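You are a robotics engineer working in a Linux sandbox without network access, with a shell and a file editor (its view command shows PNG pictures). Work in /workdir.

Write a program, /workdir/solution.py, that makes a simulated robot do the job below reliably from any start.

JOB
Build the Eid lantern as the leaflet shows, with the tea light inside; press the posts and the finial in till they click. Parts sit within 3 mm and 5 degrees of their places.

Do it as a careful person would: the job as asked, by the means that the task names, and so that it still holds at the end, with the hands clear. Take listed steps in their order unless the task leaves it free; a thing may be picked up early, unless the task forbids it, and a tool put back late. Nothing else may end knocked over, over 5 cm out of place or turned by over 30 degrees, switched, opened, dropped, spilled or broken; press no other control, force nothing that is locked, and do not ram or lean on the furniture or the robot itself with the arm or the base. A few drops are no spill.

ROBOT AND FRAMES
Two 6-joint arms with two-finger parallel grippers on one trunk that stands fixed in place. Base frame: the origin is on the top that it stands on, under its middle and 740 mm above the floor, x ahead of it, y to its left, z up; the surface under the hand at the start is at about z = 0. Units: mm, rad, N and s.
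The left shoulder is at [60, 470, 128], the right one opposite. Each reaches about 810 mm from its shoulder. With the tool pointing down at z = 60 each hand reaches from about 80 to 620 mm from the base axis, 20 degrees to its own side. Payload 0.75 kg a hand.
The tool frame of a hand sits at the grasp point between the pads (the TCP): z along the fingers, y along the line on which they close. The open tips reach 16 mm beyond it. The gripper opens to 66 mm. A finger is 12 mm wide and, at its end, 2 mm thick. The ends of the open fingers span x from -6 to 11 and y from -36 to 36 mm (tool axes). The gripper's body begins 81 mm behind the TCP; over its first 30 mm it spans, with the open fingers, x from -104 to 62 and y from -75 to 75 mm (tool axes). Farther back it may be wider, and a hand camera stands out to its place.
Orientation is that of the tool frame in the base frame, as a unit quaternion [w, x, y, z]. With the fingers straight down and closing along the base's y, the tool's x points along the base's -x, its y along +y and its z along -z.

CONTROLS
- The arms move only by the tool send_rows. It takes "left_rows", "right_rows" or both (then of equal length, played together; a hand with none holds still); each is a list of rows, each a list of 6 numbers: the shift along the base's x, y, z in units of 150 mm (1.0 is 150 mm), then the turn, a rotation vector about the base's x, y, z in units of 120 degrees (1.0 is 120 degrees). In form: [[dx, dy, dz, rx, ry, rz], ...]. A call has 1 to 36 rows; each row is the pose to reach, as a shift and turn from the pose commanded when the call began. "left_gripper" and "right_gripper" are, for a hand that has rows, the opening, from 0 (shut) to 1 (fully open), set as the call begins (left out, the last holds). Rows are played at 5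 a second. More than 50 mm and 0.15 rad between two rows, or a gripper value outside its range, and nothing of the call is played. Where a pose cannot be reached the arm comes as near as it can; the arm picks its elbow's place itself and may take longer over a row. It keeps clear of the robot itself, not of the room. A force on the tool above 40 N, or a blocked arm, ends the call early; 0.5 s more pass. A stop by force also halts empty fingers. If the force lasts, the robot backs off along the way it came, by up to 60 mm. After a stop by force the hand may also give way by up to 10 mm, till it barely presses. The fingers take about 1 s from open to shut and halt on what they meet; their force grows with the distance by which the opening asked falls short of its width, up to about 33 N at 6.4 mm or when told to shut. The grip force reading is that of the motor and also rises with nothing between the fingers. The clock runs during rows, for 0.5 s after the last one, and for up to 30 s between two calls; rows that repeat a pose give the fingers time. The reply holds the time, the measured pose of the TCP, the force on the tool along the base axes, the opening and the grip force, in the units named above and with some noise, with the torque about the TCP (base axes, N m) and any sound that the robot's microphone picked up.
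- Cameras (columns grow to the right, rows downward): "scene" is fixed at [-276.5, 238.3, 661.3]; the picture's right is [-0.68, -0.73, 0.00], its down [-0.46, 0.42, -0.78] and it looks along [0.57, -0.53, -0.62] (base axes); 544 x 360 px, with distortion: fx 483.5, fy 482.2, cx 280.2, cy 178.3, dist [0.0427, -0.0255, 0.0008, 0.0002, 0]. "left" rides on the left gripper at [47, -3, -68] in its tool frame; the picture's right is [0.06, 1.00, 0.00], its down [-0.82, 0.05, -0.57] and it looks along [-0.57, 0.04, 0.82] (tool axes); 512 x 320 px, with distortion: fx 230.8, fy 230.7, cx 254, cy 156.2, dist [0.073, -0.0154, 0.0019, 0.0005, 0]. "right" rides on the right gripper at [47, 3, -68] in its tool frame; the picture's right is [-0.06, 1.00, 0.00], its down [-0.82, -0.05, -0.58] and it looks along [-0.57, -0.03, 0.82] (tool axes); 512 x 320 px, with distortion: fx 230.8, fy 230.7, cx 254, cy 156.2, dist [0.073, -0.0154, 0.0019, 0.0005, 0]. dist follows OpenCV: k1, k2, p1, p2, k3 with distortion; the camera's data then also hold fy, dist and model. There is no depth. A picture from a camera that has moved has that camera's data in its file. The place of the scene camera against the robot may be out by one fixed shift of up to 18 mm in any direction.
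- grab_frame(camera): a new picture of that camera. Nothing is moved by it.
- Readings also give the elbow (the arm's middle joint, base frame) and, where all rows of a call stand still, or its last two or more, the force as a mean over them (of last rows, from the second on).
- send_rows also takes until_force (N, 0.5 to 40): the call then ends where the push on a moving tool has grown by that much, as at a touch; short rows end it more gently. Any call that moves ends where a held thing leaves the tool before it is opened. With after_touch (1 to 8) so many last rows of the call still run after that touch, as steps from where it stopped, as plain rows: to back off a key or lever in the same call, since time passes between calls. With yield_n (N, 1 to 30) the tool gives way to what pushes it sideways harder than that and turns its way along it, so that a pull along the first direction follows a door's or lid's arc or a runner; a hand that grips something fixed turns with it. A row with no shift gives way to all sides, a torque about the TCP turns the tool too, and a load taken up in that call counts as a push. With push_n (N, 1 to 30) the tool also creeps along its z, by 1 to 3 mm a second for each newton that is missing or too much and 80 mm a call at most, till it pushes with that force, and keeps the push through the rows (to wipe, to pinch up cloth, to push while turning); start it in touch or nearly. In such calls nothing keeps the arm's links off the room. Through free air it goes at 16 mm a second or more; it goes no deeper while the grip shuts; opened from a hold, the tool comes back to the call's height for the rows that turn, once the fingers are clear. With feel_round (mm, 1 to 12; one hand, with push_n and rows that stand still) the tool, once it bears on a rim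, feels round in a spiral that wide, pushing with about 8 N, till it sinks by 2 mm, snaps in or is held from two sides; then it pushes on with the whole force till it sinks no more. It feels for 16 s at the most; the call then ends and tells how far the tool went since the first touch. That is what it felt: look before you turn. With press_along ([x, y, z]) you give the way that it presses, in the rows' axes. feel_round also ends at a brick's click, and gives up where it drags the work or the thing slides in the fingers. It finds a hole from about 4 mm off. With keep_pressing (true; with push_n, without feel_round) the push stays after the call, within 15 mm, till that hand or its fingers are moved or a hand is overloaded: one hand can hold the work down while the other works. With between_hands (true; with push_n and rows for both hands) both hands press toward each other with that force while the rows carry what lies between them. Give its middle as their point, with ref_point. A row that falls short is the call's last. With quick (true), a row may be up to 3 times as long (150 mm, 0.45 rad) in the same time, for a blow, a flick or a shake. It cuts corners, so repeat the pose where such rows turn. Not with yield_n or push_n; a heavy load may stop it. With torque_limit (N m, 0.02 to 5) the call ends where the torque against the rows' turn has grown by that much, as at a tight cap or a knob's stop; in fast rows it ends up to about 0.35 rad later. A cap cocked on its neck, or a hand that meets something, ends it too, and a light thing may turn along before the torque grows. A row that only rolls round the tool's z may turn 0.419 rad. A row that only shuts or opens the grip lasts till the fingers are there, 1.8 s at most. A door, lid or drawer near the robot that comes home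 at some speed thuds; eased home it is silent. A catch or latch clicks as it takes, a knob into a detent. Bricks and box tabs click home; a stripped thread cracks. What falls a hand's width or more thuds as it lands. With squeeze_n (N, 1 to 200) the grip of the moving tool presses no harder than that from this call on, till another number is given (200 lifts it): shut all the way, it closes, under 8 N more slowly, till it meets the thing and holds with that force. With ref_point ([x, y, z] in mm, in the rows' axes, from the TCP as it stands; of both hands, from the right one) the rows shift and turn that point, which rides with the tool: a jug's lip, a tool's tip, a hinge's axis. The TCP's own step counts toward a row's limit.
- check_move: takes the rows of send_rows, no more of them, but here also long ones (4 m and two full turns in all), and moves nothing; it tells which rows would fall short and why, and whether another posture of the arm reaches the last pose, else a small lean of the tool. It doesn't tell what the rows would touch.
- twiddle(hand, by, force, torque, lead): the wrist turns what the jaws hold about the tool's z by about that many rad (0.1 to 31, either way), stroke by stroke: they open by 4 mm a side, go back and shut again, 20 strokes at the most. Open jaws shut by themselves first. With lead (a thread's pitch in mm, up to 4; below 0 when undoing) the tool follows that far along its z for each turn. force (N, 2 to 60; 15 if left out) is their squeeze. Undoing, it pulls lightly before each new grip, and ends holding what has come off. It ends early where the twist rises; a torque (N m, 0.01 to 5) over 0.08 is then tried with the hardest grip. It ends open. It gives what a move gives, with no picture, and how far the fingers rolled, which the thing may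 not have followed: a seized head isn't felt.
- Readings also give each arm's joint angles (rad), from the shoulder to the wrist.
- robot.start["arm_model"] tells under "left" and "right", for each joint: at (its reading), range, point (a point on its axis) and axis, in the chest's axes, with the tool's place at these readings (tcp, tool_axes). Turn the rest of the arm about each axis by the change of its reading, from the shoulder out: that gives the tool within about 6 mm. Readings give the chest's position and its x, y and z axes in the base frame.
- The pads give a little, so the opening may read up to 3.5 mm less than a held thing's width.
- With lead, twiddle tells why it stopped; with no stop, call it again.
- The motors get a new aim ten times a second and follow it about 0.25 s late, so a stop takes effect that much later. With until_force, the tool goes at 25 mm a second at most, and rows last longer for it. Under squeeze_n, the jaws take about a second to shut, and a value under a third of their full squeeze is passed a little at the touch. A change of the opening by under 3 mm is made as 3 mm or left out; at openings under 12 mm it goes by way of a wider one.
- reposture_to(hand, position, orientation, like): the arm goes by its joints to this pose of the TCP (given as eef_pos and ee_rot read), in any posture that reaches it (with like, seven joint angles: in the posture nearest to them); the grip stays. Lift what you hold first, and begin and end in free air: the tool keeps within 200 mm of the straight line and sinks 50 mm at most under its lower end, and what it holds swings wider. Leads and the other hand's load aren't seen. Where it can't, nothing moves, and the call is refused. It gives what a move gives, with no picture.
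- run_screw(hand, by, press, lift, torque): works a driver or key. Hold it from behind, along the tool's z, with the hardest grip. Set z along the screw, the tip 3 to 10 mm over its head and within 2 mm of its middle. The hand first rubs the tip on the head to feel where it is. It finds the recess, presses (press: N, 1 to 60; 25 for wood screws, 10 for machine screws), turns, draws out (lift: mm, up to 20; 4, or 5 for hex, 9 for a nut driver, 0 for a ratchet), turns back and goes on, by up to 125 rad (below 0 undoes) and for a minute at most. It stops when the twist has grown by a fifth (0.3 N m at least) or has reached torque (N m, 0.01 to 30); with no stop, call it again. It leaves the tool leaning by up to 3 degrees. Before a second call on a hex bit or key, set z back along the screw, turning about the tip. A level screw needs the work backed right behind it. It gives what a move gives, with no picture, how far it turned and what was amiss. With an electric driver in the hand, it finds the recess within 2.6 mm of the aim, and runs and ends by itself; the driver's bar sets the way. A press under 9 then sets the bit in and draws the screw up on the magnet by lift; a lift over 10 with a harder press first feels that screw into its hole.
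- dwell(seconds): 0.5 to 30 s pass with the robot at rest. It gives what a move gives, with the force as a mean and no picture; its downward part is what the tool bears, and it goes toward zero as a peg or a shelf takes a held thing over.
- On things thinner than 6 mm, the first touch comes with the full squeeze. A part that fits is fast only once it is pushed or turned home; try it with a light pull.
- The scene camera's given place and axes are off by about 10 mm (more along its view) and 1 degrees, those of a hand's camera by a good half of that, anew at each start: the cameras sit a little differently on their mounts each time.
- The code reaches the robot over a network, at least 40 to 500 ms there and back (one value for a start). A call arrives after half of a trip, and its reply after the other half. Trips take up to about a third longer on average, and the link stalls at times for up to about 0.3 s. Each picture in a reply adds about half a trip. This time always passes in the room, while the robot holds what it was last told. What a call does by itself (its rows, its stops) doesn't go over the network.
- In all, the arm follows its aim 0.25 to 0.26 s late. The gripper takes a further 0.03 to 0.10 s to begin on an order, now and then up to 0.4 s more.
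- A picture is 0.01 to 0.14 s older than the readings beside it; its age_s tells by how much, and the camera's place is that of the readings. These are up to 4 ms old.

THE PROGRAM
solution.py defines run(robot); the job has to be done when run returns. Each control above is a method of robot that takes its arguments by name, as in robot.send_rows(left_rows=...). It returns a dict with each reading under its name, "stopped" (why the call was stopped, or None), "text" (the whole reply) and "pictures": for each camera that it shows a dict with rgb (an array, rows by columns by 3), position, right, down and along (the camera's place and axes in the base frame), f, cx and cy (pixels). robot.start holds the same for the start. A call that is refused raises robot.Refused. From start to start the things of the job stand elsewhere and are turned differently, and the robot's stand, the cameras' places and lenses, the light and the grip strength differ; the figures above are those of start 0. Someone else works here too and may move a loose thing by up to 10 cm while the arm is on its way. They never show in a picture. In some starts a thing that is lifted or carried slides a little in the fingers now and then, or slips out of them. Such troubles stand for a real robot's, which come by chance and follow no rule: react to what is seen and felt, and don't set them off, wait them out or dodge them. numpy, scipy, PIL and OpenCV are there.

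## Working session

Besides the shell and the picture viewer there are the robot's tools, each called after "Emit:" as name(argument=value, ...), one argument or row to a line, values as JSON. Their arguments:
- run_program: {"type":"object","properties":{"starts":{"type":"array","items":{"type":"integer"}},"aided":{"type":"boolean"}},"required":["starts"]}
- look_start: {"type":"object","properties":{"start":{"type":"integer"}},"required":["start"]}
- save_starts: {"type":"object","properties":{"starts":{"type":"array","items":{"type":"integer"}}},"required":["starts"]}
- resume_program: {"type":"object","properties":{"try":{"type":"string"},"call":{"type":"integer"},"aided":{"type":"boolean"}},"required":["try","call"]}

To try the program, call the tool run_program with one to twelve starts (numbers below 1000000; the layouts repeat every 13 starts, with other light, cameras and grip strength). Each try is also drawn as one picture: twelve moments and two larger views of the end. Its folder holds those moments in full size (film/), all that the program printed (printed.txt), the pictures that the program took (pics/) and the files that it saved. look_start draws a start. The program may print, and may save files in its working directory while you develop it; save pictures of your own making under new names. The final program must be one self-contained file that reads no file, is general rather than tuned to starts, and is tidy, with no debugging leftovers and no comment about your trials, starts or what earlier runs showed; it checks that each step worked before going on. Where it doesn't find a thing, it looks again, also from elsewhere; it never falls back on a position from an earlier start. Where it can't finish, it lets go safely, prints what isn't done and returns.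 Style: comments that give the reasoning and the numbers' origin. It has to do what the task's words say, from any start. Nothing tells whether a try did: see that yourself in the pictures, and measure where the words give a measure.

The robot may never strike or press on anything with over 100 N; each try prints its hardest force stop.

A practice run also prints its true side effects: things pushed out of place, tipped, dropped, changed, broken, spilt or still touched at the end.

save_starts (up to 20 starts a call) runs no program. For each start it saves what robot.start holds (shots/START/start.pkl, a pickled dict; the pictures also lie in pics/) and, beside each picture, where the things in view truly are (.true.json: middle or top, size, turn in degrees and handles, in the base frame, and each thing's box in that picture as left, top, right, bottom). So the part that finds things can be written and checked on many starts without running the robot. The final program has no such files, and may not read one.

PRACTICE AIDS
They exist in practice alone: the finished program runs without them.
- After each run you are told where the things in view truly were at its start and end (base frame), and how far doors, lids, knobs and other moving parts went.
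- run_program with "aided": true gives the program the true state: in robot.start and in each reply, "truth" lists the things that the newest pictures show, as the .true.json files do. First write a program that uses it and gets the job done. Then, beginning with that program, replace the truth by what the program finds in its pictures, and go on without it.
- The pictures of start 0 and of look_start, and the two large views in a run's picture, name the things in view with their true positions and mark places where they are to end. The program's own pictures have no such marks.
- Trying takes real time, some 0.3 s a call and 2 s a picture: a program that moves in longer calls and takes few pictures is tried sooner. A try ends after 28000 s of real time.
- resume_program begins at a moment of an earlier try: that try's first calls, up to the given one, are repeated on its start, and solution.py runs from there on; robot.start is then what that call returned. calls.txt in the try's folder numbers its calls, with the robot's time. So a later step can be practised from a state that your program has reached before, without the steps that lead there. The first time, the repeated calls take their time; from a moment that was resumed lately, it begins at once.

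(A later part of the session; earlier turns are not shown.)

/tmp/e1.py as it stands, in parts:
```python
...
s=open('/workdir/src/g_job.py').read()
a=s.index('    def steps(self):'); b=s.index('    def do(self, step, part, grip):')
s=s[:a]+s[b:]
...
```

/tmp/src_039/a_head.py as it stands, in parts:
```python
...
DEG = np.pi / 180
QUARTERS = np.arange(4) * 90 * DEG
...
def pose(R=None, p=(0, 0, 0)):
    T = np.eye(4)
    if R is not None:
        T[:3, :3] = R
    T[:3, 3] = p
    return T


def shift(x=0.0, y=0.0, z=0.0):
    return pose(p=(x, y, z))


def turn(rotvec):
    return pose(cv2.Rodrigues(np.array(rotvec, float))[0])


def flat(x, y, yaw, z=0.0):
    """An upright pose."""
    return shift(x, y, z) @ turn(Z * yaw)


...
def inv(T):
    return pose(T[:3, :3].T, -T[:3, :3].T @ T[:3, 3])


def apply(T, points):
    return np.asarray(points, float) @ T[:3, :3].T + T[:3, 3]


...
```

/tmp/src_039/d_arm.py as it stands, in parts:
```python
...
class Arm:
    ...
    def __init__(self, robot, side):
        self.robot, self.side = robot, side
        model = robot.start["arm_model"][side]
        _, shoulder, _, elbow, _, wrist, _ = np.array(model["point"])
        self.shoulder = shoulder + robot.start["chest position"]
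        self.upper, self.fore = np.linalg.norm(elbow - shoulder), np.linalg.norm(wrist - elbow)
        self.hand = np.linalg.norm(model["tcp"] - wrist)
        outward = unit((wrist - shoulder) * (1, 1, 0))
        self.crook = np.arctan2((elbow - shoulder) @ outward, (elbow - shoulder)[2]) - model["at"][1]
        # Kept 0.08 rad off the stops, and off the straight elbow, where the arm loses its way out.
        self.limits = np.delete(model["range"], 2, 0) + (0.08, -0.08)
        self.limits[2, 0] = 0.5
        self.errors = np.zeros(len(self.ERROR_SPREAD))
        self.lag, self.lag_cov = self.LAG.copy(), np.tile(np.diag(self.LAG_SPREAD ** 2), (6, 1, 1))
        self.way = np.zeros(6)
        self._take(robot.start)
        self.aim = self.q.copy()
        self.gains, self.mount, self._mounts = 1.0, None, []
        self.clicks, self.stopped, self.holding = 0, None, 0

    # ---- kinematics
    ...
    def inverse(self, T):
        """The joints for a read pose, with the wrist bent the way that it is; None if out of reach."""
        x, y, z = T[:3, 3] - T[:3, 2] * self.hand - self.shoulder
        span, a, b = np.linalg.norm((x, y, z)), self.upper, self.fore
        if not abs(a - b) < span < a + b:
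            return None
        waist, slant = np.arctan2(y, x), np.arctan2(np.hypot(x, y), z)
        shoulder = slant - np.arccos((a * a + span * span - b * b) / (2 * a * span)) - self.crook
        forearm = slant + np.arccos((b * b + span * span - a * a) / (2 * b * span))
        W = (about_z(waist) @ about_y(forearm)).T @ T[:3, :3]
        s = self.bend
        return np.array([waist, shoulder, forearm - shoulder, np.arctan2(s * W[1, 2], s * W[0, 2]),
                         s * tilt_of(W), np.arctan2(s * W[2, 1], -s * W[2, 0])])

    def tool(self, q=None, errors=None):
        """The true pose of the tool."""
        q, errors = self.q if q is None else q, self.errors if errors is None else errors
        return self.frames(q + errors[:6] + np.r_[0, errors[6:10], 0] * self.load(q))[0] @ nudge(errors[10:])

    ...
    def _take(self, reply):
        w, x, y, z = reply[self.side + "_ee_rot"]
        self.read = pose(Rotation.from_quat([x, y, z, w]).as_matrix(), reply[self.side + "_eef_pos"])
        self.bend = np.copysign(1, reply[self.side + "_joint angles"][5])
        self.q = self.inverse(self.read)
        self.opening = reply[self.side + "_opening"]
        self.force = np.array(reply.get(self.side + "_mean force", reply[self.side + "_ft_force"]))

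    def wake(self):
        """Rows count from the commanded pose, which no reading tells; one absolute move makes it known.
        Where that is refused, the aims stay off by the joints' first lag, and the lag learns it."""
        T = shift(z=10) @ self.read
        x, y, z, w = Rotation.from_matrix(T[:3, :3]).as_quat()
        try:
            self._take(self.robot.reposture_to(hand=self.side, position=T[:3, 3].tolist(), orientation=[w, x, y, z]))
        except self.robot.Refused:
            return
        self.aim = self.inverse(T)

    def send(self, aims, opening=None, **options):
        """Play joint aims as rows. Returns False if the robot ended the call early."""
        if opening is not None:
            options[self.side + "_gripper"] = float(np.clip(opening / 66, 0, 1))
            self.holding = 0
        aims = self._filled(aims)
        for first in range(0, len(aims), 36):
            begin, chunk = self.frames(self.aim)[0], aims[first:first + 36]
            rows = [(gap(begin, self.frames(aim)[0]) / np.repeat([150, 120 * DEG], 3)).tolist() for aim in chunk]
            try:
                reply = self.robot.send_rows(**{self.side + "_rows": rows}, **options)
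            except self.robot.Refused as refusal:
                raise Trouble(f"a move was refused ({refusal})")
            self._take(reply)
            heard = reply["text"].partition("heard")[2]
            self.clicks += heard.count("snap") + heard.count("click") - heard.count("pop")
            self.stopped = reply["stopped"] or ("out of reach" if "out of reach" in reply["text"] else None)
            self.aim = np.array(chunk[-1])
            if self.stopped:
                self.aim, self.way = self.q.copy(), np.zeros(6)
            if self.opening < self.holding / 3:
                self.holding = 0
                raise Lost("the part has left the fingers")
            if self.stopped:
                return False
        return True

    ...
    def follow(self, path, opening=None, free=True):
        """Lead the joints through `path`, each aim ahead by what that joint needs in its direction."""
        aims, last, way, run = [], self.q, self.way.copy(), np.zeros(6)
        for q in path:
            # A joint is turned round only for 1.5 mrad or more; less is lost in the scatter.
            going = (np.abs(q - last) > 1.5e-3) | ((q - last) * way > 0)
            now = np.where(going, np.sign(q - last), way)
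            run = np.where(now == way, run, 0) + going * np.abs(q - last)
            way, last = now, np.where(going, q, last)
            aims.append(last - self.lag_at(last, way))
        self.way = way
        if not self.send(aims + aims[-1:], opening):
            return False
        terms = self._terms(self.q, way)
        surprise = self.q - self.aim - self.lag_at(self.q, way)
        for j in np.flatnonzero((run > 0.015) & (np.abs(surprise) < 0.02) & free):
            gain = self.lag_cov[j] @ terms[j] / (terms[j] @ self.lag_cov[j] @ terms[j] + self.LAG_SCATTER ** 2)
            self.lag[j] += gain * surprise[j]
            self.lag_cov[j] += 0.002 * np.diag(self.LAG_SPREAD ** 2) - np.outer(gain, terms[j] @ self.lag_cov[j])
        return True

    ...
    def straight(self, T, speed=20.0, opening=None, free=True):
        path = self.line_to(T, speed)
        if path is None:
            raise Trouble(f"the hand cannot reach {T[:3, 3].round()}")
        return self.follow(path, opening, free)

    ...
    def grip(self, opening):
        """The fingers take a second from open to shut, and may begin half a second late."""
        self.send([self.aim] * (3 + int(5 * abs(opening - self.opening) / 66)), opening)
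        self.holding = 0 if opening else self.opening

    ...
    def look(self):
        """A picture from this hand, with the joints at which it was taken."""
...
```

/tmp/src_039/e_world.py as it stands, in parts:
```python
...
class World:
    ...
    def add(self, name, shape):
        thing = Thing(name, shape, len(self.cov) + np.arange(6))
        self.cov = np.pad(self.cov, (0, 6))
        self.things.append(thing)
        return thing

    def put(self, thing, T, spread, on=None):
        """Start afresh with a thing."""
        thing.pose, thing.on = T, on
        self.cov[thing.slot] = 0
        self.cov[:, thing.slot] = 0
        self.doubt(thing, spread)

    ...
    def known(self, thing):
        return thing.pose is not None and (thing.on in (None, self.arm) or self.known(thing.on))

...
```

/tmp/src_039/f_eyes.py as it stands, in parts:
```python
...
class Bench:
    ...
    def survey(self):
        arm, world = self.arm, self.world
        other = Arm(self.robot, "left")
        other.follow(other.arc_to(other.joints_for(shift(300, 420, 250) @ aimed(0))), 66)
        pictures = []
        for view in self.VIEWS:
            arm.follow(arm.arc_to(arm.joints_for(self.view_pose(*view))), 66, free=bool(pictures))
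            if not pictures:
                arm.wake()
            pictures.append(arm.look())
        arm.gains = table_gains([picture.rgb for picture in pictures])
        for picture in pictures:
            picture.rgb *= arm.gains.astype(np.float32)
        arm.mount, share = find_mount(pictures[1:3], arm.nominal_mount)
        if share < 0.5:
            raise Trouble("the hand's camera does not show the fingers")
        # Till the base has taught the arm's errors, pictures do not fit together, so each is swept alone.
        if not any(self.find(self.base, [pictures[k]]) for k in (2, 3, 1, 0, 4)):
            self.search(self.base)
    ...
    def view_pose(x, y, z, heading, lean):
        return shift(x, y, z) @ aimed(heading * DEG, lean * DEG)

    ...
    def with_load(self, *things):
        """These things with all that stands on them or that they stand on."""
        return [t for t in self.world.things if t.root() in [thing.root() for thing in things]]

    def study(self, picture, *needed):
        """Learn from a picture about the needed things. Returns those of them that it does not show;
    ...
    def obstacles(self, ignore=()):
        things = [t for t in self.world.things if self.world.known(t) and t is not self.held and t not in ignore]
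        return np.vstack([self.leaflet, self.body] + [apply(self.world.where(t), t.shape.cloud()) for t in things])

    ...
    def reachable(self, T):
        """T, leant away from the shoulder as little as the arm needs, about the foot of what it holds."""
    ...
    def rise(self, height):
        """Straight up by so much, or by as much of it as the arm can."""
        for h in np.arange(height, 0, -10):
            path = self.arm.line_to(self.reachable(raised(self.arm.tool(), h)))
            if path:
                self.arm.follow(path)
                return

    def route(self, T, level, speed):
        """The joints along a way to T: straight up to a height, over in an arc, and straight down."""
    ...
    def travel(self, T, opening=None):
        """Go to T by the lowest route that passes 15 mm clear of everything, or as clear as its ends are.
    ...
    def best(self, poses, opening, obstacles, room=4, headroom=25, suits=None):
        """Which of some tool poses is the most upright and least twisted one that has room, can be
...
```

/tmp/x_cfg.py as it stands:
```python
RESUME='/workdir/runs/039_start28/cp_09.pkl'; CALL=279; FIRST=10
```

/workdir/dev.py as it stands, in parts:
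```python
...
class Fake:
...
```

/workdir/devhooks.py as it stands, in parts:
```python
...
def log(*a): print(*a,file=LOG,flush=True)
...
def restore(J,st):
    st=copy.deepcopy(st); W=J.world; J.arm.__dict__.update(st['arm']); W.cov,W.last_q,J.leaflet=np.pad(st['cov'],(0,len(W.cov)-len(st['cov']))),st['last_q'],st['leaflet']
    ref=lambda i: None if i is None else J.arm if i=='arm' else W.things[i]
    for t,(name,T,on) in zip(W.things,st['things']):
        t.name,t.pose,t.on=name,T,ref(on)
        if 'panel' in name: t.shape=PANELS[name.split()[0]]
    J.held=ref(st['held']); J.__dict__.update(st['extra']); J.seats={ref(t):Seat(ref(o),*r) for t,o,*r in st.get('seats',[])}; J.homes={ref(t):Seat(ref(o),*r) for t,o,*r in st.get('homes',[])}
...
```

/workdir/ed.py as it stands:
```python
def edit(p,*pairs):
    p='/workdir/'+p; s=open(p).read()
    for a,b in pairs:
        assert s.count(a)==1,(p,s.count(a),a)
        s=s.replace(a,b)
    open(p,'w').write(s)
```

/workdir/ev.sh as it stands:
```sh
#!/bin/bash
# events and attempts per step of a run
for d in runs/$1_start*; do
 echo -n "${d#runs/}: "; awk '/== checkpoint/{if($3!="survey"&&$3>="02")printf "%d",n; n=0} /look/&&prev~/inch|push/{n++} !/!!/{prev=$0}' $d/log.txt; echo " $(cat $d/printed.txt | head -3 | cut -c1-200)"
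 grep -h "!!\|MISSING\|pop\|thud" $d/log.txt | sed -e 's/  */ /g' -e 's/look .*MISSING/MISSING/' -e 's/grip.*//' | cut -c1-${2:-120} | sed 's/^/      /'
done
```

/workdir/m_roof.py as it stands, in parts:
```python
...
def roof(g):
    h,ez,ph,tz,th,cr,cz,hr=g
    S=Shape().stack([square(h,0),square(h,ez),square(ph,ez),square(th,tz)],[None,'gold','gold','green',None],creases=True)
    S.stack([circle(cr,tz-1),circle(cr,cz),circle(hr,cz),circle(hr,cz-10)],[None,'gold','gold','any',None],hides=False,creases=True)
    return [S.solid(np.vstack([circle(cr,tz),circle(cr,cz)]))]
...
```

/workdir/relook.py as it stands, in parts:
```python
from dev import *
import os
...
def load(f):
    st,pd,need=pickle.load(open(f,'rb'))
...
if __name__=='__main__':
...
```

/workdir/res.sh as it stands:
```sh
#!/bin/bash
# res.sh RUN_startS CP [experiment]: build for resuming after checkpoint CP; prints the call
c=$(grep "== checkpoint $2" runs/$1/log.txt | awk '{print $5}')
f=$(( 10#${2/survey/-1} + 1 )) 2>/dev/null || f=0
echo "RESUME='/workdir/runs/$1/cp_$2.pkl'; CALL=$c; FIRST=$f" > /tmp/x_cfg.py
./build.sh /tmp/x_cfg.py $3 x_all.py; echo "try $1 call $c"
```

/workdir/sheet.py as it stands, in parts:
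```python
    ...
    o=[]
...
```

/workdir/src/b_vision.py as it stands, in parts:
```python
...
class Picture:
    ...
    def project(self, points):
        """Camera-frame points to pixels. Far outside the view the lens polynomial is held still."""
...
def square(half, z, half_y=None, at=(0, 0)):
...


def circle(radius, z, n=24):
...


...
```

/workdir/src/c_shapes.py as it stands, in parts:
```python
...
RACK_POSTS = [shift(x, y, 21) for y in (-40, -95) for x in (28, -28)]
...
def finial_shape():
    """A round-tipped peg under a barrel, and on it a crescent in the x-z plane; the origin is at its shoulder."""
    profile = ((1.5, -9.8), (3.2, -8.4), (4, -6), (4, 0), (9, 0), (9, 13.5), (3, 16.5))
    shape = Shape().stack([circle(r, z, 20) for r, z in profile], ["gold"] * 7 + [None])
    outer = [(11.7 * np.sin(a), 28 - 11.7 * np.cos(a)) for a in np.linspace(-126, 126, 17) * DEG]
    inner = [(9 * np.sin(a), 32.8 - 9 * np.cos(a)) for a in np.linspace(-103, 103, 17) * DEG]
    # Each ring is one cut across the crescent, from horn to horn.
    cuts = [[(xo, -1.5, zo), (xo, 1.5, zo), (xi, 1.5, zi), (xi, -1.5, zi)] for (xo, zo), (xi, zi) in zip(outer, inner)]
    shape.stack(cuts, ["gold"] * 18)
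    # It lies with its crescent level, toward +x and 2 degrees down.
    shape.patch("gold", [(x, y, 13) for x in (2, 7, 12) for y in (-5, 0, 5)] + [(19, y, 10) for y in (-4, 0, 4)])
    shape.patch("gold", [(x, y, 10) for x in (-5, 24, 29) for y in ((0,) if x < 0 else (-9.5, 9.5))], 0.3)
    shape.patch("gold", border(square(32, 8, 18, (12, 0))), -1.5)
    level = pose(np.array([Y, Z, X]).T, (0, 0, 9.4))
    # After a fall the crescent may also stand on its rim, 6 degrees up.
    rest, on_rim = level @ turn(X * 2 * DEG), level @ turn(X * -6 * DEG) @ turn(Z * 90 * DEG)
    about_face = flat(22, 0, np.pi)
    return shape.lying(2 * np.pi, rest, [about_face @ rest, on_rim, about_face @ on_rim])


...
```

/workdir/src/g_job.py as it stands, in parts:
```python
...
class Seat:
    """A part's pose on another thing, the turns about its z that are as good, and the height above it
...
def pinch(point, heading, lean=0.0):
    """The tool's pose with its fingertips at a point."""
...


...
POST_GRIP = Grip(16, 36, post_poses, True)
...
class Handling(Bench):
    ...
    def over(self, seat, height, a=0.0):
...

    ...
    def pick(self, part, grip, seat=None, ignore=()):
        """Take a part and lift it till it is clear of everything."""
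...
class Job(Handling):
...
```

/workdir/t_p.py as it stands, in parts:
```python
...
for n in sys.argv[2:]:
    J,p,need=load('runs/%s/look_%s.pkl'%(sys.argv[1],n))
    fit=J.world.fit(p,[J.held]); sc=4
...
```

```bash
cd /workdir && cat > /tmp/e.py <<'EOF'
from ed import edit
edit('src/d_arm.py',
('''        self.clicks, self.stopped, self.holding = 0, None, 0
''','''        self.clicks, self.stopped, self.holding, self.adrift = 0, None, 0, True
'''),
('''        self.bend = np.copysign(1, reply[self.side + "_joint angles"][5])
''','''        self.posture = [float(angle) for angle in reply[self.side + "_joint angles"]]
'''),
('''        s = self.bend
''','''        s = np.copysign(1, self.posture[5])
'''),
('''        """Rows count from the commanded pose, which no reading tells; one absolute move makes it known.
        Where that is refused, the aims stay off by the joints' first lag, and the lag learns it."""
        T = shift(z=10) @ self.read
        x, y, z, w = Rotation.from_matrix(T[:3, :3]).as_quat()
        try:
            self._take(self.robot.reposture_to(hand=self.side, position=T[:3, 3].tolist(), orientation=[w, x, y, z]))
        except self.robot.Refused:
            return
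        self.aim = self.inverse(T)
''','''        """Rows count from the commanded pose, which is unknown at the start and after a stop. One small
        absolute move, in free air, makes it known. Where that is refused, the lag learns the offset."""
        T = shift(z=10) @ self.read
        if self.adrift and self.inverse(T) is not None:
            x, y, z, w = Rotation.from_matrix(T[:3, :3]).as_quat()
            with contextlib.suppress(self.robot.Refused):
                self._take(self.robot.reposture_to(hand=self.side, position=T[:3, 3].tolist(),
                                                   orientation=[w, x, y, z], like=self.posture))
                self.aim, self.way = self.inverse(T), np.zeros(6)
        self.adrift = False
'''),
('''                self.aim, self.way = self.q.copy(), np.zeros(6)
            if self.opening''','''                self.aim, self.way, self.adrift = self.q.copy(), np.zeros(6), True
            if self.opening'''),
('''(np.abs(surprise) < 0.02) & free):''','''(np.abs(surprise) < 0.02) & (free and not self.adrift)):'''))
edit('src/f_eyes.py',
('''66, free=bool(pictures))
            if not pictures:
                arm.wake()
''','''66)
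            arm.wake()
'''),
('''                self.arm.follow(path)
                return
''','''                self.arm.follow(path)
                self.arm.wake()
                return
'''))
EOF
PYTHONPATH=. python3 /tmp/e.py; grep -n "bend" src/*.py devhooks.py dev.py | head; echo "
def prelude(J): J.arm.adrift=False; J.arm.posture=list(J.robot.start['right_joint angles'])
" > /tmp/x_pre.py; ./res.sh 041_start39 03 /tmp/x_pre.py
```

```text
2081 solution.py
try 041_start39 call 91
```

Emit:
resume_program(
  try="041_start39",
  call=91,
  aided=true,
)

```text
start 39: the program ran to its end; ended at 608 s after 356 calls; force stops 0; side effects: none; picture: runs/042_start39/film.png
truly, at the start (base frame, mm): lantern base middle [360.0, -145.0, 11.0], turned -20.0 degrees; green lantern panel middle [330.0, 8.0, 57.0], turned -94.0 degrees; purple lantern panel middle [296.0, 11.0, 57.0], turned -94.0 degrees; purple lantern panel middle [228.0, 16.0, 57.0], turned -94.0 degrees; green lantern panel middle [262.0, 14.0, 57.0], turned -94.0 degrees; battery tea light middle [132.0, -168.0, 18.0], turned -154.0 degrees; lantern roof middle [305.0, -445.0, 37.0], turned -145.0 degrees; lantern post middle [125.0, 53.0, 65.0], turned -94.0 degrees; lantern post middle [121.0, -3.0, 65.0], turned -94.0 degrees; lantern post middle [180.0, 48.0, 65.0], turned -94.0 degrees; lantern post middle [176.0, -8.0, 65.0], turned -94.0 degrees; crescent finial middle [378.0, -265.0, 9.0], turned 87.0 degrees; lantern parts board middle [282.0, -347.0, 10.0], turned -95.0 degrees; lantern leaflet middle [569.0, -170.0, 133.0], turned -90.0 degrees; green t-shirt middle [254.0, 258.0, 23.0], its own corners (two of the hem, then the upper outer ends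) [[165.0, 238.0, 2.0], [235.0, 179.0, 15.0], [309.0, 170.0, 11.0], [219.0, 359.0, 1.0]], the middle of its top edge [361.0, 225.0, 14.0], 24% lying open
truly, at the end (base frame, mm): lantern base middle [354.0, -153.0, 11.0], turned -24.0 degrees; purple lantern panel middle [371.0, -114.0, 67.0], turned 156.0 degrees; green lantern panel middle [315.0, -136.0, 67.0], turned -115.0 degrees; lantern roof middle [353.0, -152.0, 142.0], turned -114.0 degrees; lantern post middle [299.0, -174.0, 62.0], turned -114.0 degrees; lantern post middle [333.0, -97.0, 62.0], turned -115.0 degrees; lantern post middle [409.0, -131.0, 62.0], turned -114.0 degrees; crescent finial middle [353.0, -153.0, 186.0], turned 66.0 degrees; lantern leaflet middle [569.0, -170.0, 133.0], turned -90.0 degrees; green t-shirt middle [254.0, 258.0, 23.0], its own corners (two of the hem, then the upper outer ends) [[165.0, 238.0, 2.0], [235.0, 179.0, 15.0], [309.0, 170.0, 11.0], [219.0, 359.0, 1.0]], the middle of its top edge [361.0, 225.0, 14.0], 24% lying open; lantern parts board middle [282.0, -346.0, 10.0], turned -95.0 degrees; lantern parts rack middle [218.0, 16.0, 11.0], turned -94.0 degrees
built
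```

```bash
cd /workdir && ./ev.sh 042 130 | grep -v "SLIDE tea"; python3 t_click.py 042; awk '$1>=99 && $1<=110' runs/042_start39/log.txt | sed -e 's/  */ /g' | cut -c1-260; grep -h "MISSING \['finial'\]" -B1 -A3 runs/041_start40/log.txt | sed -e 's/  */ /g' | cut -c1-200; python3 sheet.py /tmp/s2.png 3 0.6 runs/041_start40/fit_372.jpg runs/041_start40/fit_374.jpg runs/041_start40/fit_390.jpg runs/041_start41/fit_415.jpg runs/041_start37/fit_392.jpg runs/041_start34/fit_401.jpg
```

```text
042_start39: 211111111 built
      102 153.4 !! LOST post held [-274.27 47.66 136.31] [ 0.34 -0.46 16.79] o0.0 stopped in row 6 (right hand): the held thing left the
      368 492.4 !! LOST roof held [ 75.34 -285.25 27.51] [ 2.63 -3.65 -31.48] o0.0 stopped in row 6 (right hand): the held thing left th
      370 !! SEARCH roof
      384 !! SLIDE roof [ 0.05 -0.04 0.09 0.03 0.06 3.71]
      444 MISSING ['finial'] -> tool [ 262.8 -104.5 251. ]
      444 MISSING ['finial'] -> tool [ 262.8 -104.5 251.1]
042_start39 1:14N/0mm 2:18N/1mm F2:19N/0mm
 99 146.5 inch tool [112.7 5.5 109.3] F [0.7 0.4 0.9] o36.2 
100 148.5 grip tool [112.3 5.5 108.9] F [0.8 0. 4. ] o15.1 
101 150.3 straight held [-273.18 48.39 42.05] [ 0.17 -0.49 16.43] F [-0.3 1. -0.9] o15.1 
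102 153.4 !! LOST post held [-274.27 47.66 136.31] [ 0.34 -0.46 16.79] o0.0 stopped in row 6 (right hand): the held thing left the tool; the commanded pose is now the measured one 
103 155.2 rise tool [110. 4. 279.6] F [-1.2 -4.8 -2.8] o0.0 
105 158.2 travel tool [111.4 6.2 155.4] F [0.8 4. 1.4] o0.0 
106 look rack 0.91/315 post 0.88/99 purple 0.97/60 green 0.97/74 purple 0.74/42 green 0.60/5 s6.1 -> tool [111.4 7. 155.5]
107 160.1 travel tool [112.3 6.4 168.9] F [-0.1 -3.8 -0.6] o36.0 
108 look rack 0.94/322 post 0.81/98 post 0.87/87 purple 0.98/48 green 0.97/59 purple 0.98/42 green 0.64/14 s1.7 -> tool [112.3 6.4 169.1]
109 161.8 straight tool [112.4 6.2 131.5] F [-0.7 0.1 1. ] o36.0 
110 look rack 0.95/277 post 0.79/135 post 0.97/63 purple 1.00/50 green 0.97/35 purple 0.92/12 s2.7 -> tool [112.6 6.2 131.2]
371 539.6 travel tool [ 276.5 -105.1 252. ] F [2.7 3.9 1.6] o36.4 
372 look base 1.00/4 post 1.00/12 green 0.00/7 roof 0.89/274 s1.1 MISSING ['finial'] -> tool [ 276.3 -104.8 252.3]
372 look base 1.00/4 post 1.00/12 green 0.00/7 roof 0.89/275 s0.3 MISSING ['finial'] -> tool [ 276.3 -104.8 252.3]
373 545.3 travel tool [ 414.7 -236. 254.1] F [2.5 1.4 1.5] o36.4 
374 look base 1.00/3 post 1.00/6 roof 0.94/246 finial 0.72/102 s2.5 -> tool [ 415.1 -236.2 254.2]
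375 548.0 travel tool [ 342.8 -171. 265.7] F [ 1.7 1.5 -0.7] o28.3 
--
389 567.7 travel tool [ 277.6 -103.4 251.2] F [-1.7 -1.9 -1.2] o35.7 
390 look base 1.00/4 post 1.00/12 green 0.00/3 roof 0.85/281 s1.4 MISSING ['finial'] -> tool [ 277.2 -103.4 251.1]
390 look base 1.00/4 post 1.00/12 green 0.00/3 roof 0.85/281 s0.7 MISSING ['finial'] -> tool [ 277.2 -103.4 251. ]
391 573.3 travel tool [ 412.4 -236.2 249.3] F [3.2 2.7 1.1] o35.7 
392 look base 1.00/3 post 0.88/8 roof 0.94/236 finial 0.61/106 s2.0 -> tool [ 412.6 -236. 249.8]
 seated finial [-0.02 -0.13 -0.09 0.06 -0. -0.13]
```

View /tmp/s2.png

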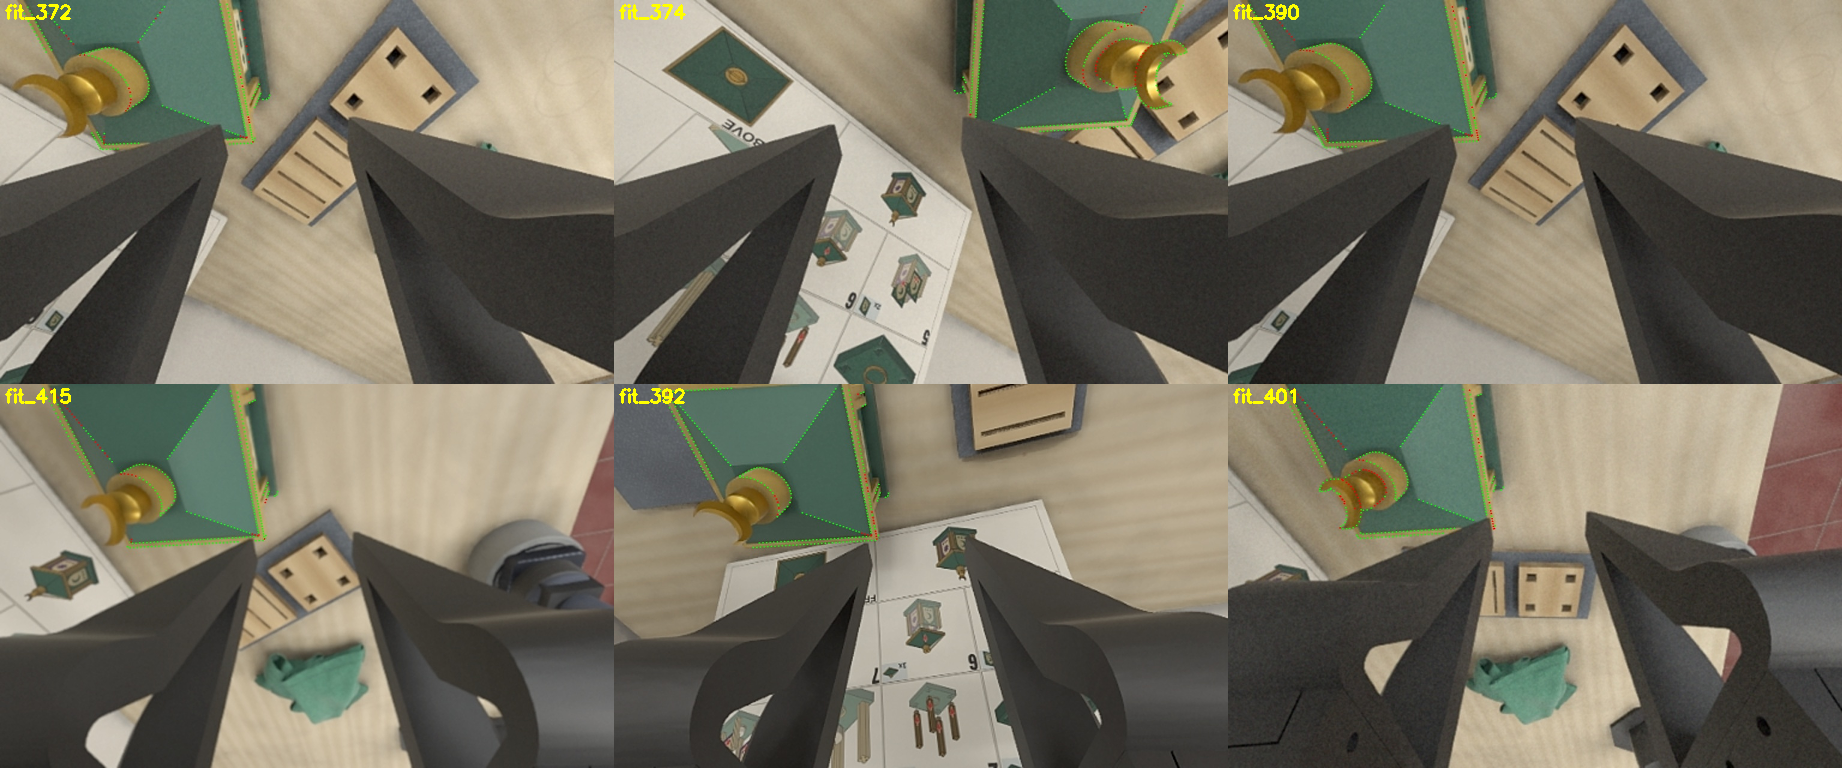

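```bash
cd /workdir && cat > t_fs.py <<'EOF'
from relook import *
import glob,re
A=[];B=[]
for d in sorted(glob.glob('runs/041_start*')+glob.glob('runs/039_start2[679]')):
    L=open(d+'/log.txt').read().split('\n'); stage=0
    for i,l in enumerate(L):
        if 'checkpoint 10' in l: stage=1
        if 'checkpoint 11' in l: stage=2
        if stage and 'look' in l[:12] and ' tool ' in l and 'roof' in l:
            f='%s/look_%s.pkl'%(d,l[:3].strip().zfill(3))
            if not os.path.exists(f): continue
            J,p,need=load(f)
            if J.roof.on is not J.base: continue
            if J.finial in need and J.finial.on is J.roof:
                fit=J.world.fit(p,J.with_load(J.roof)); A.append((round(fit.shares[J.finial],2),fit.counts[J.finial],f[5:]))
            elif J.finial.on is None:
                J.study(p,J.roof)
                for sp in (J.DROPPED,):
                    J.world.put(J.finial,J.seats[J.finial].pose,sp,J.roof)
                    fit=J.world.fit(p,J.with_load(J.roof)); B.append((round(fit.shares[J.finial],2),fit.counts[J.finial]))
print('there',[float(a[0]) for a in sorted(set(A))]); print('absent',[(float(a),b) for a,b in sorted(B)])
EOF
python3 t_fs.py; python3 - <<'EOF'
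from relook import *
ims=[]
for r,n in (('041_start39',120),('041_start36',None),('041_start42',None)):
    if n is None: n=int([l for l in open('runs/%s/log.txt'%r) if 'look base' in l and 'held' in l and 'post' in l][0][:3])
    J,p,need=load('runs/%s/look_%03d.pkl'%(r,n))
    c=p.project(apply(inv(J.arm.mount)@J.held.pose,(0,0,-5))).astype(int); sc=10
    im=cv2.resize((255*np.clip(p.rgb/255,0,1)**0.75).astype(np.uint8)[c[1]-22:c[1]+22,c[0]-25:c[0]+25,::-1],None,fx=sc,fy=sc,interpolation=cv2.INTER_CUBIC)
    for q in p.project(apply(inv(J.arm.mount)@J.held.pose,square(6.5,-12)+square(7.9,0))): cv2.circle(im,tuple(((q-c+(25,22)+0.5)*sc).astype(int).tolist()),2,(0,0,255),-1)
    ims.append(im)
cv2.imwrite('/tmp/s.png',np.hstack(ims))
EOF
cat x_drop.py
```

```text
there [0.35, 0.41, 0.48, 0.48, 0.48, 0.49, 0.49, 0.49, 0.51, 0.51, 0.53, 0.53, 0.53, 0.54, 0.55, 0.56, 0.56, 0.56, 0.57, 0.58, 0.59, 0.59, 0.6, 0.61, 0.64, 0.64, 0.64, 0.65, 0.67, 0.69, 0.72]
absent [(0.0, 0), (0.12, 16), (0.12, 57), (0.15, 39), (0.18, 38), (0.23, 26), (0.23, 31), (0.24, 25), (0.26, 27), (0.32, 25), (0.38, 21), (0.39, 23), (0.4, 20)]
@hook(Handling,'hover')
def _(old,s,seat,a,looks):
    if s.held is s.finial and DROPS:
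        T=s.over(seat,seat.rim+22,a)@inv(s.held.pose)
        x,y,z=DROPS.pop(0); U=s.reachable(shift(x,y,z)@T)
        s.travel(U); s.arm.grip(30); log('   !! DROP at',s.world.where(s.held)[:3,3]); raise Lost('the part has left the fingers')
    return old(s,seat,a,looks)
@hook(Bench,'search')
def _(old,s,thing):
    old(s,thing); log('   !! found at',apply(inv(s.base.pose),s.world.where(thing)[:3,3]),'true',[(t['centre'],t['yaw'],t['tilt']) for t in s.robot.truth if thing.name.split()[0] in t['name']])
```

View /tmp/s.png

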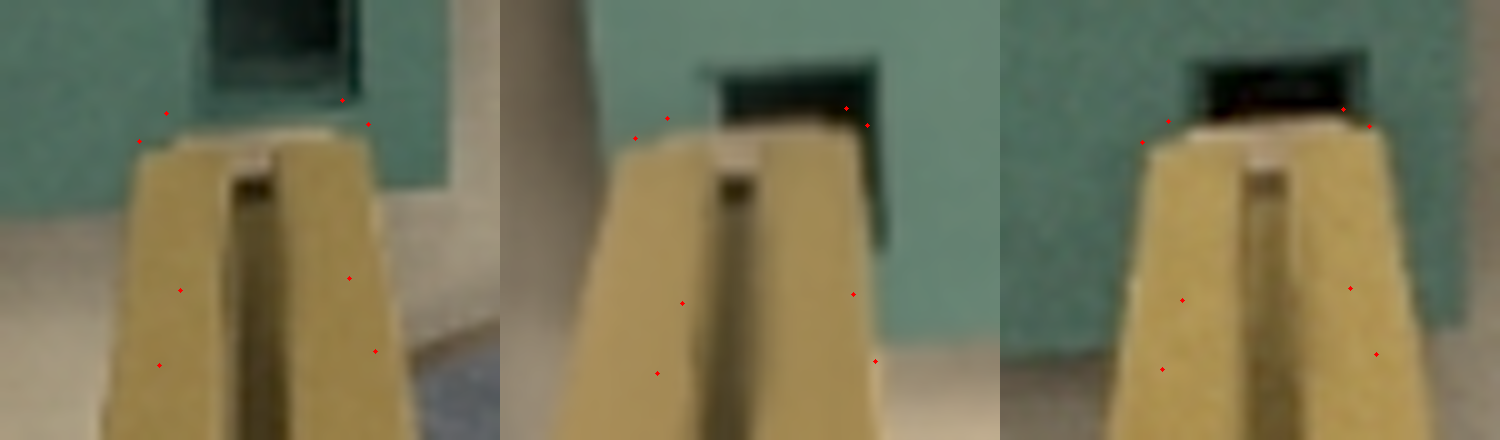

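```bash
cd /workdir && sed -i 's/shape = Shape().stack(\[circle(r, z, 20)/shape = Shape(0.45).stack([circle(r, z, 20)/' src/c_shapes.py && cat > x_pdrop.py <<'EOF'
def prelude(J):
    J.arm.adrift=False; arm=J.arm; out=[]
    for k,(post,off) in enumerate(zip(J.posts,[(6,3,15),(-4,7,25),(8,-8,40),(0,-7,20)])):
        J.pick(post,POST_GRIP,J.seats[post])
        arm.straight(shift(*off)@arm.tool()); arm.grip(36); J.held=None; post.pose=None; post.on=None
        J.rise(100); J.robot.dwell(seconds=1)
        c=J.rack.pose@shift(0,-70,0)
        for dx,dy in ((-20,-60),(40,20)):
            J.travel(J.reachable(J.view_pose(c[0,3]+dx,c[1,3]+dy,230,75,-15)),66); p=arm.look()
            tr=[t for t in J.robot.truth if 'post' in t['name']]
            J.study(p,J.rack)
        log('TRUTH',k,[(t['centre'],t['yaw'],t['tilt']) for t in tr])
    raise Exception('done')
EOF
./res.sh 041_start36 01 x_pdrop.py
```

```text
2091 solution.py
try 041_start36 call 12
```

Emit:
resume_program(
  try="041_start36",
  call=12,
  aided=true,
)

```text
start 36: the program ran to its end; ended at 110 s after 71 calls; force stops 0; side effects: none; picture: runs/043_start36/film.png
truly, at the start (base frame, mm): lantern base middle [386.0, -207.0, 11.0], turned 75.0 degrees; green lantern panel middle [336.0, 7.0, 57.0], turned -86.0 degrees; purple lantern panel middle [302.0, 5.0, 57.0], turned -86.0 degrees; purple lantern panel middle [234.0, -1.0, 57.0], turned -86.0 degrees; green lantern panel middle [268.0, 2.0, 57.0], turned -86.0 degrees; battery tea light middle [245.0, -347.0, 26.0], turned -134.0 degrees; lantern roof middle [190.0, -162.0, 31.0], turned 107.0 degrees; lantern post middle [126.0, 19.0, 65.0], turned -86.0 degrees; lantern post middle [131.0, -37.0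, 65.0], turned -86.0 degrees; lantern post middle [181.0, 23.0, 65.0], turned -86.0 degrees; lantern post middle [186.0, -33.0, 65.0], turned -86.0 degrees; crescent finial middle [424.0, -365.0, 9.0], turned -32.0 degrees; lantern parts rack middle [223.0, -2.0, 11.0], turned -86.0 degrees; lantern parts board middle [285.0, -377.0, 10.0], turned -88.0 degrees; green t-shirt middle [254.0, 258.0, 23.0], its own corners (two of the hem, then the upper outer ends) [[165.0, 238.0, 2.0], [235.0, 179.0, 15.0], [309.0, 170.0, 11.0], [219.0, 359.0, 1.0]], the middle of its top edge [361.0, 225.0, 14.0], 24% lying open; lantern leaflet middle [571.0, -110.0, 133.0], turned -90.0 degrees
truly, at the end (base frame, mm): lantern base middle [386.0, -207.0, 11.0], turned 75.0 degrees; green lantern panel middle [335.0, 7.0, 57.0], turned -86.0 degrees; purple lantern panel middle [301.0, 4.0, 56.0], turned -86.0 degrees; purple lantern panel middle [234.0, -1.0, 57.0], turned -85.0 degrees; green lantern panel middle [268.0, 2.0, 57.0], turned -85.0 degrees; battery tea light middle [245.0, -347.0, 26.0], turned -134.0 degrees; lantern roof middle [190.0, -162.0, 31.0], turned 107.0 degrees; lantern post middle [123.0, 76.0, 20.0], turned 94.0 degrees; lantern post middle [140.0, -41.0, 77.0], turned -83.0 degrees; lantern post middle [176.0, 32.0, 77.0], turned -88.0 degrees; crescent finial middle [424.0, -365.0, 9.0], turned -32.0 degrees; green t-shirt middle [254.0, 258.0, 23.0], its own corners (two of the hem, then the upper outer ends) [[165.0, 238.0, 2.0], [235.0, 179.0, 15.0], [309.0, 170.0, 11.0], [219.0, 359.0, 1.0]], the middle of its top edge [361.0, 225.0, 14.0], 24% lying open; lantern parts rack middle [223.0, -2.0, 11.0], turned -85.0 degrees
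FAILED Exception('done')
```

```bash
cd /workdir && grep "TRUTH\|!!" runs/043_start36/log.txt | cut -c1-250; ls runs/043_start36/pics | tail -16 | tr '\n' ' '; python3 sheet.py /tmp/s2.png 2 1.5 $(ls runs/043_start36/pics/*right.png | tail -2)
```

```text
TRUTH 0 [([126.0, 19.0, 65.0], -85.0, 0), ([131.0, -37.0, 65.0], -85.0, 0), ([181.0, 23.0, 65.0], -85.0, 0), ([190.0, -30.0, 77.0], -88.0, 1)]
TRUTH 1 [([126.0, 19.0, 65.0], -85.0, 0), ([131.0, -37.0, 65.0], -85.0, 0), ([176.0, 31.0, 77.0], -88.0, 0), ([191.0, -29.0, 77.0], -88.0, 0)]
TRUTH 2 [([126.0, 19.0, 65.0], -86.0, 0), ([140.0, -41.0, 77.0], -83.0, 0), ([176.0, 32.0, 77.0], -88.0, 0), ([191.0, -29.0, 77.0], -88.0, 0)]
TRUTH 3 [([123.0, 76.0, 20.0], 94.0, 103), ([140.0, -41.0, 77.0], -83.0, 0), ([176.0, 32.0, 77.0], -88.0, 0), ([191.0, -29.0, 77.0], -88.0, 0)]
059_right.json 059_right.png 062_right.json 062_right.png 077_right.json 077_right.png 079_right.json 079_right.png 081_right.json 081_right.png 084_right.json 084_right.png 098_right.json 098_right.png 101_right.json 101_right.png 
```

View /tmp/s2.png

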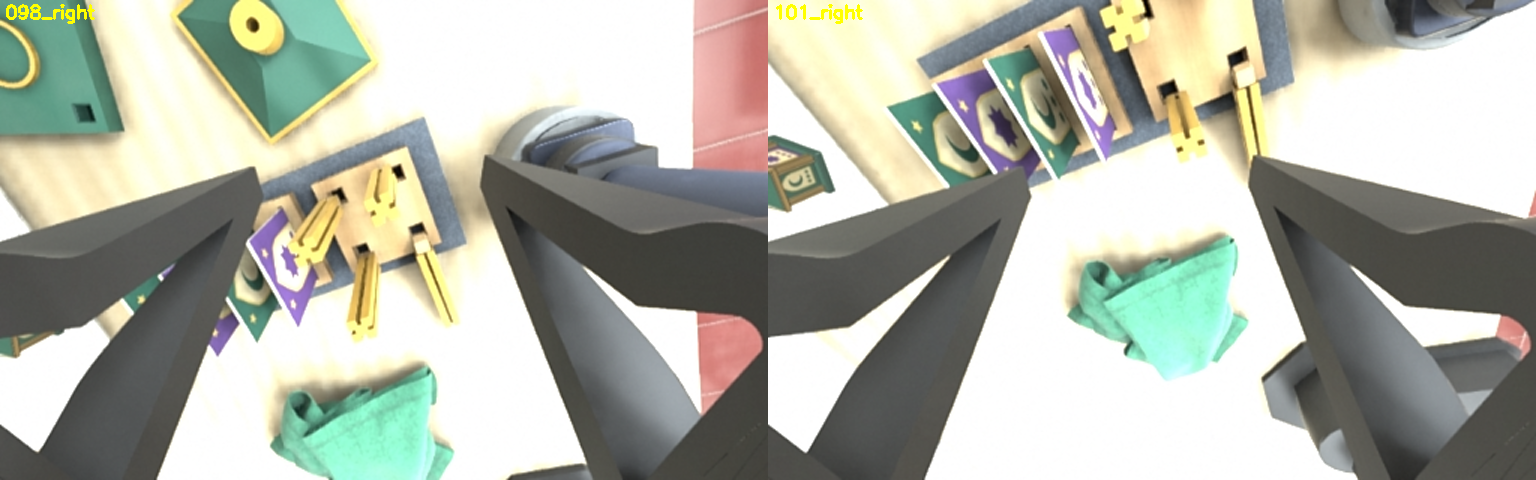

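```bash
cd /workdir && cat > t_up.py <<'EOF'
from relook import *
import glob
def lying(T,at,depth,leans,ways=(np.pi,),rolls=(0,)):
    x,y,z=apply(T,(0,0,at)); along=flat(x,y,np.arctan2(T[1,2],T[0,2]),z)
    return [along@turn(X*roll*DEG)@pinch((0,0,0),way,lean)@shift(z=depth) for way in ways for lean in leans for roll in rolls]
level=pose(np.array([Y,Z,X]).T,(0,0,8))
seen=set()
for d in sorted(glob.glob('runs/041_start*')+glob.glob('runs/039_start*')):
    n=int(d.split('start')[1])%13
    if n in seen: continue
    seen.add(n); out=[]
    for k in range(4):
        J=Job(Fake(n)); restore(J,pickle.load(open(d+'/cp_%02d.pkl'%(k+1),'rb')))
        post=J.posts[k]; ob=J.obstacles([post]); s=''
        for seat in (J.seats[post],Seat(J.rack,RACK_POSTS[k],QUARTERS,12)):
            for lean in (32,45):
                G=inv(level)@lying(level,75,3.5,(lean,))[0]
                ends=[J.over(seat,seat.rim,a)@G for a in QUARTERS]
                s+='+' if J.best(ends,30,ob,6,30) is not None else '.'
            s+=' '
        out.append(s)
    print(n,J.base.pose[:2,3].round(),'|'.join(out))
EOF
python3 t_up.py
```

```text
0 [ 353. -138.] ++ .. |++ .. |.+ .. |++ .. 
1 [ 344. -170.] .. ++ |++ .+ |.+ ++ |++ ++ 
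2 [ 333. -218.] ++ ++ |++ .+ |++ ++ |++ .. 
3 [ 439. -207.] ++ ++ |++ .+ |++ ++ |++ ++ 
5 [ 264. -145.] ++ .. |++ .+ |.+ .. |++ .. 
6 [ 340. -191.] ++ ++ |++ .+ |++ .+ |++ .+ 
7 [ 366. -260.] ++ ++ |++ .+ |.. .. |++ .. 
8 [ 280. -230.] ++ .. |++ .. |++ .. |++ .. 
9 [ 364. -218.] ++ ++ |++ .+ |++ ++ |++ ++ 
10 [ 385. -213.] ++ .+ |++ .+ |.+ .+ |++ .. 
11 [ 392. -252.] ++ .+ |++ .+ |++ .+ |++ ++ 
12 [ 283. -200.] ++ .+ |++ .+ |++ .. |++ .. 
```

```bash
cd /workdir && ls && wc -l src/*.py && cat build.sh && cat res.sh && cat ev.sh
```

```text
__pycache__
build.sh
dev.py
devhooks.py
ed.py
ev.sh
geofit.py
kin.py
layouts.py
m_base.py
m_common.py
m_finger.py
m_joint.py
m_joint2.py
m_joint3.py
m_joint4.py
m_kin.py
m_lag.py
m_rack.py
m_roof.py
mc.py
mc2.py
pics
plot.py
relook.py
res.sh
runs
sheet.py
shots
slides.py
solution.py
src
start0
t1.py
t10.py
t11.py
t12.py
t13.py
t14.py
t15.py
t16.py
t17.py
t2.py
t3.py
t4.py
t5.py
t6.py
t7.py
t8.py
t9.py
t_click.py
t_find.py
t_fs.py
t_lean.py
t_p.py
t_p2.py
t_sh.py
t_sl.py
t_stand.py
t_up.py
tmp
x_all.py
x_drop.py
x_fg.py
x_fin.py
x_joint.py
x_pan.py
x_pdrop.py
x_pop.py
x_posts.py
x_press.py
x_res.py
x_roof.py
x_roof2.py
x_survey.py
x_t.py
x_tea.py
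    88 src/a_head.py
   367 src/b_vision.py
   148 src/c_shapes.py
   312 src/d_arm.py
   156 src/e_world.py
   283 src/f_eyes.py
   577 src/g_job.py
  1931 total
#!/bin/bash
# build.sh [experiment file]: with a file, a development build; without, the final program
cd /workdir
if [ -n "$1" ]; then cat src/*.py devhooks.py "$@" > solution.py; else cat src/*.py > solution.py; fi
python3 -m py_compile solution.py && wc -l solution.py
#!/bin/bash
# res.sh RUN_startS CP [experiment]: build for resuming after checkpoint CP; prints the call
c=$(grep "== checkpoint $2" runs/$1/log.txt | awk '{print $5}')
f=$(( 10#${2/survey/-1} + 1 )) 2>/dev/null || f=0
echo "RESUME='/workdir/runs/$1/cp_$2.pkl'; CALL=$c; FIRST=$f" > /tmp/x_cfg.py
./build.sh /tmp/x_cfg.py $3 x_all.py; echo "try $1 call $c"
#!/bin/bash
# events and attempts per step of a run
for d in runs/$1_start*; do
 echo -n "${d#runs/}: "; awk '/== checkpoint/{if($3!="survey"&&$3>="02")printf "%d",n; n=0} /look/&&prev~/inch|push/{n++} !/!!/{prev=$0}' $d/log.txt; echo " $(cat $d/printed.txt | head -3 | cut -c1-200)"
 grep -h "!!\|MISSING\|pop\|thud" $d/log.txt | sed -e 's/  */ /g' -e 's/look .*MISSING/MISSING/' -e 's/grip.*//' | cut -c1-${2:-120} | sed 's/^/      /'
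done
```

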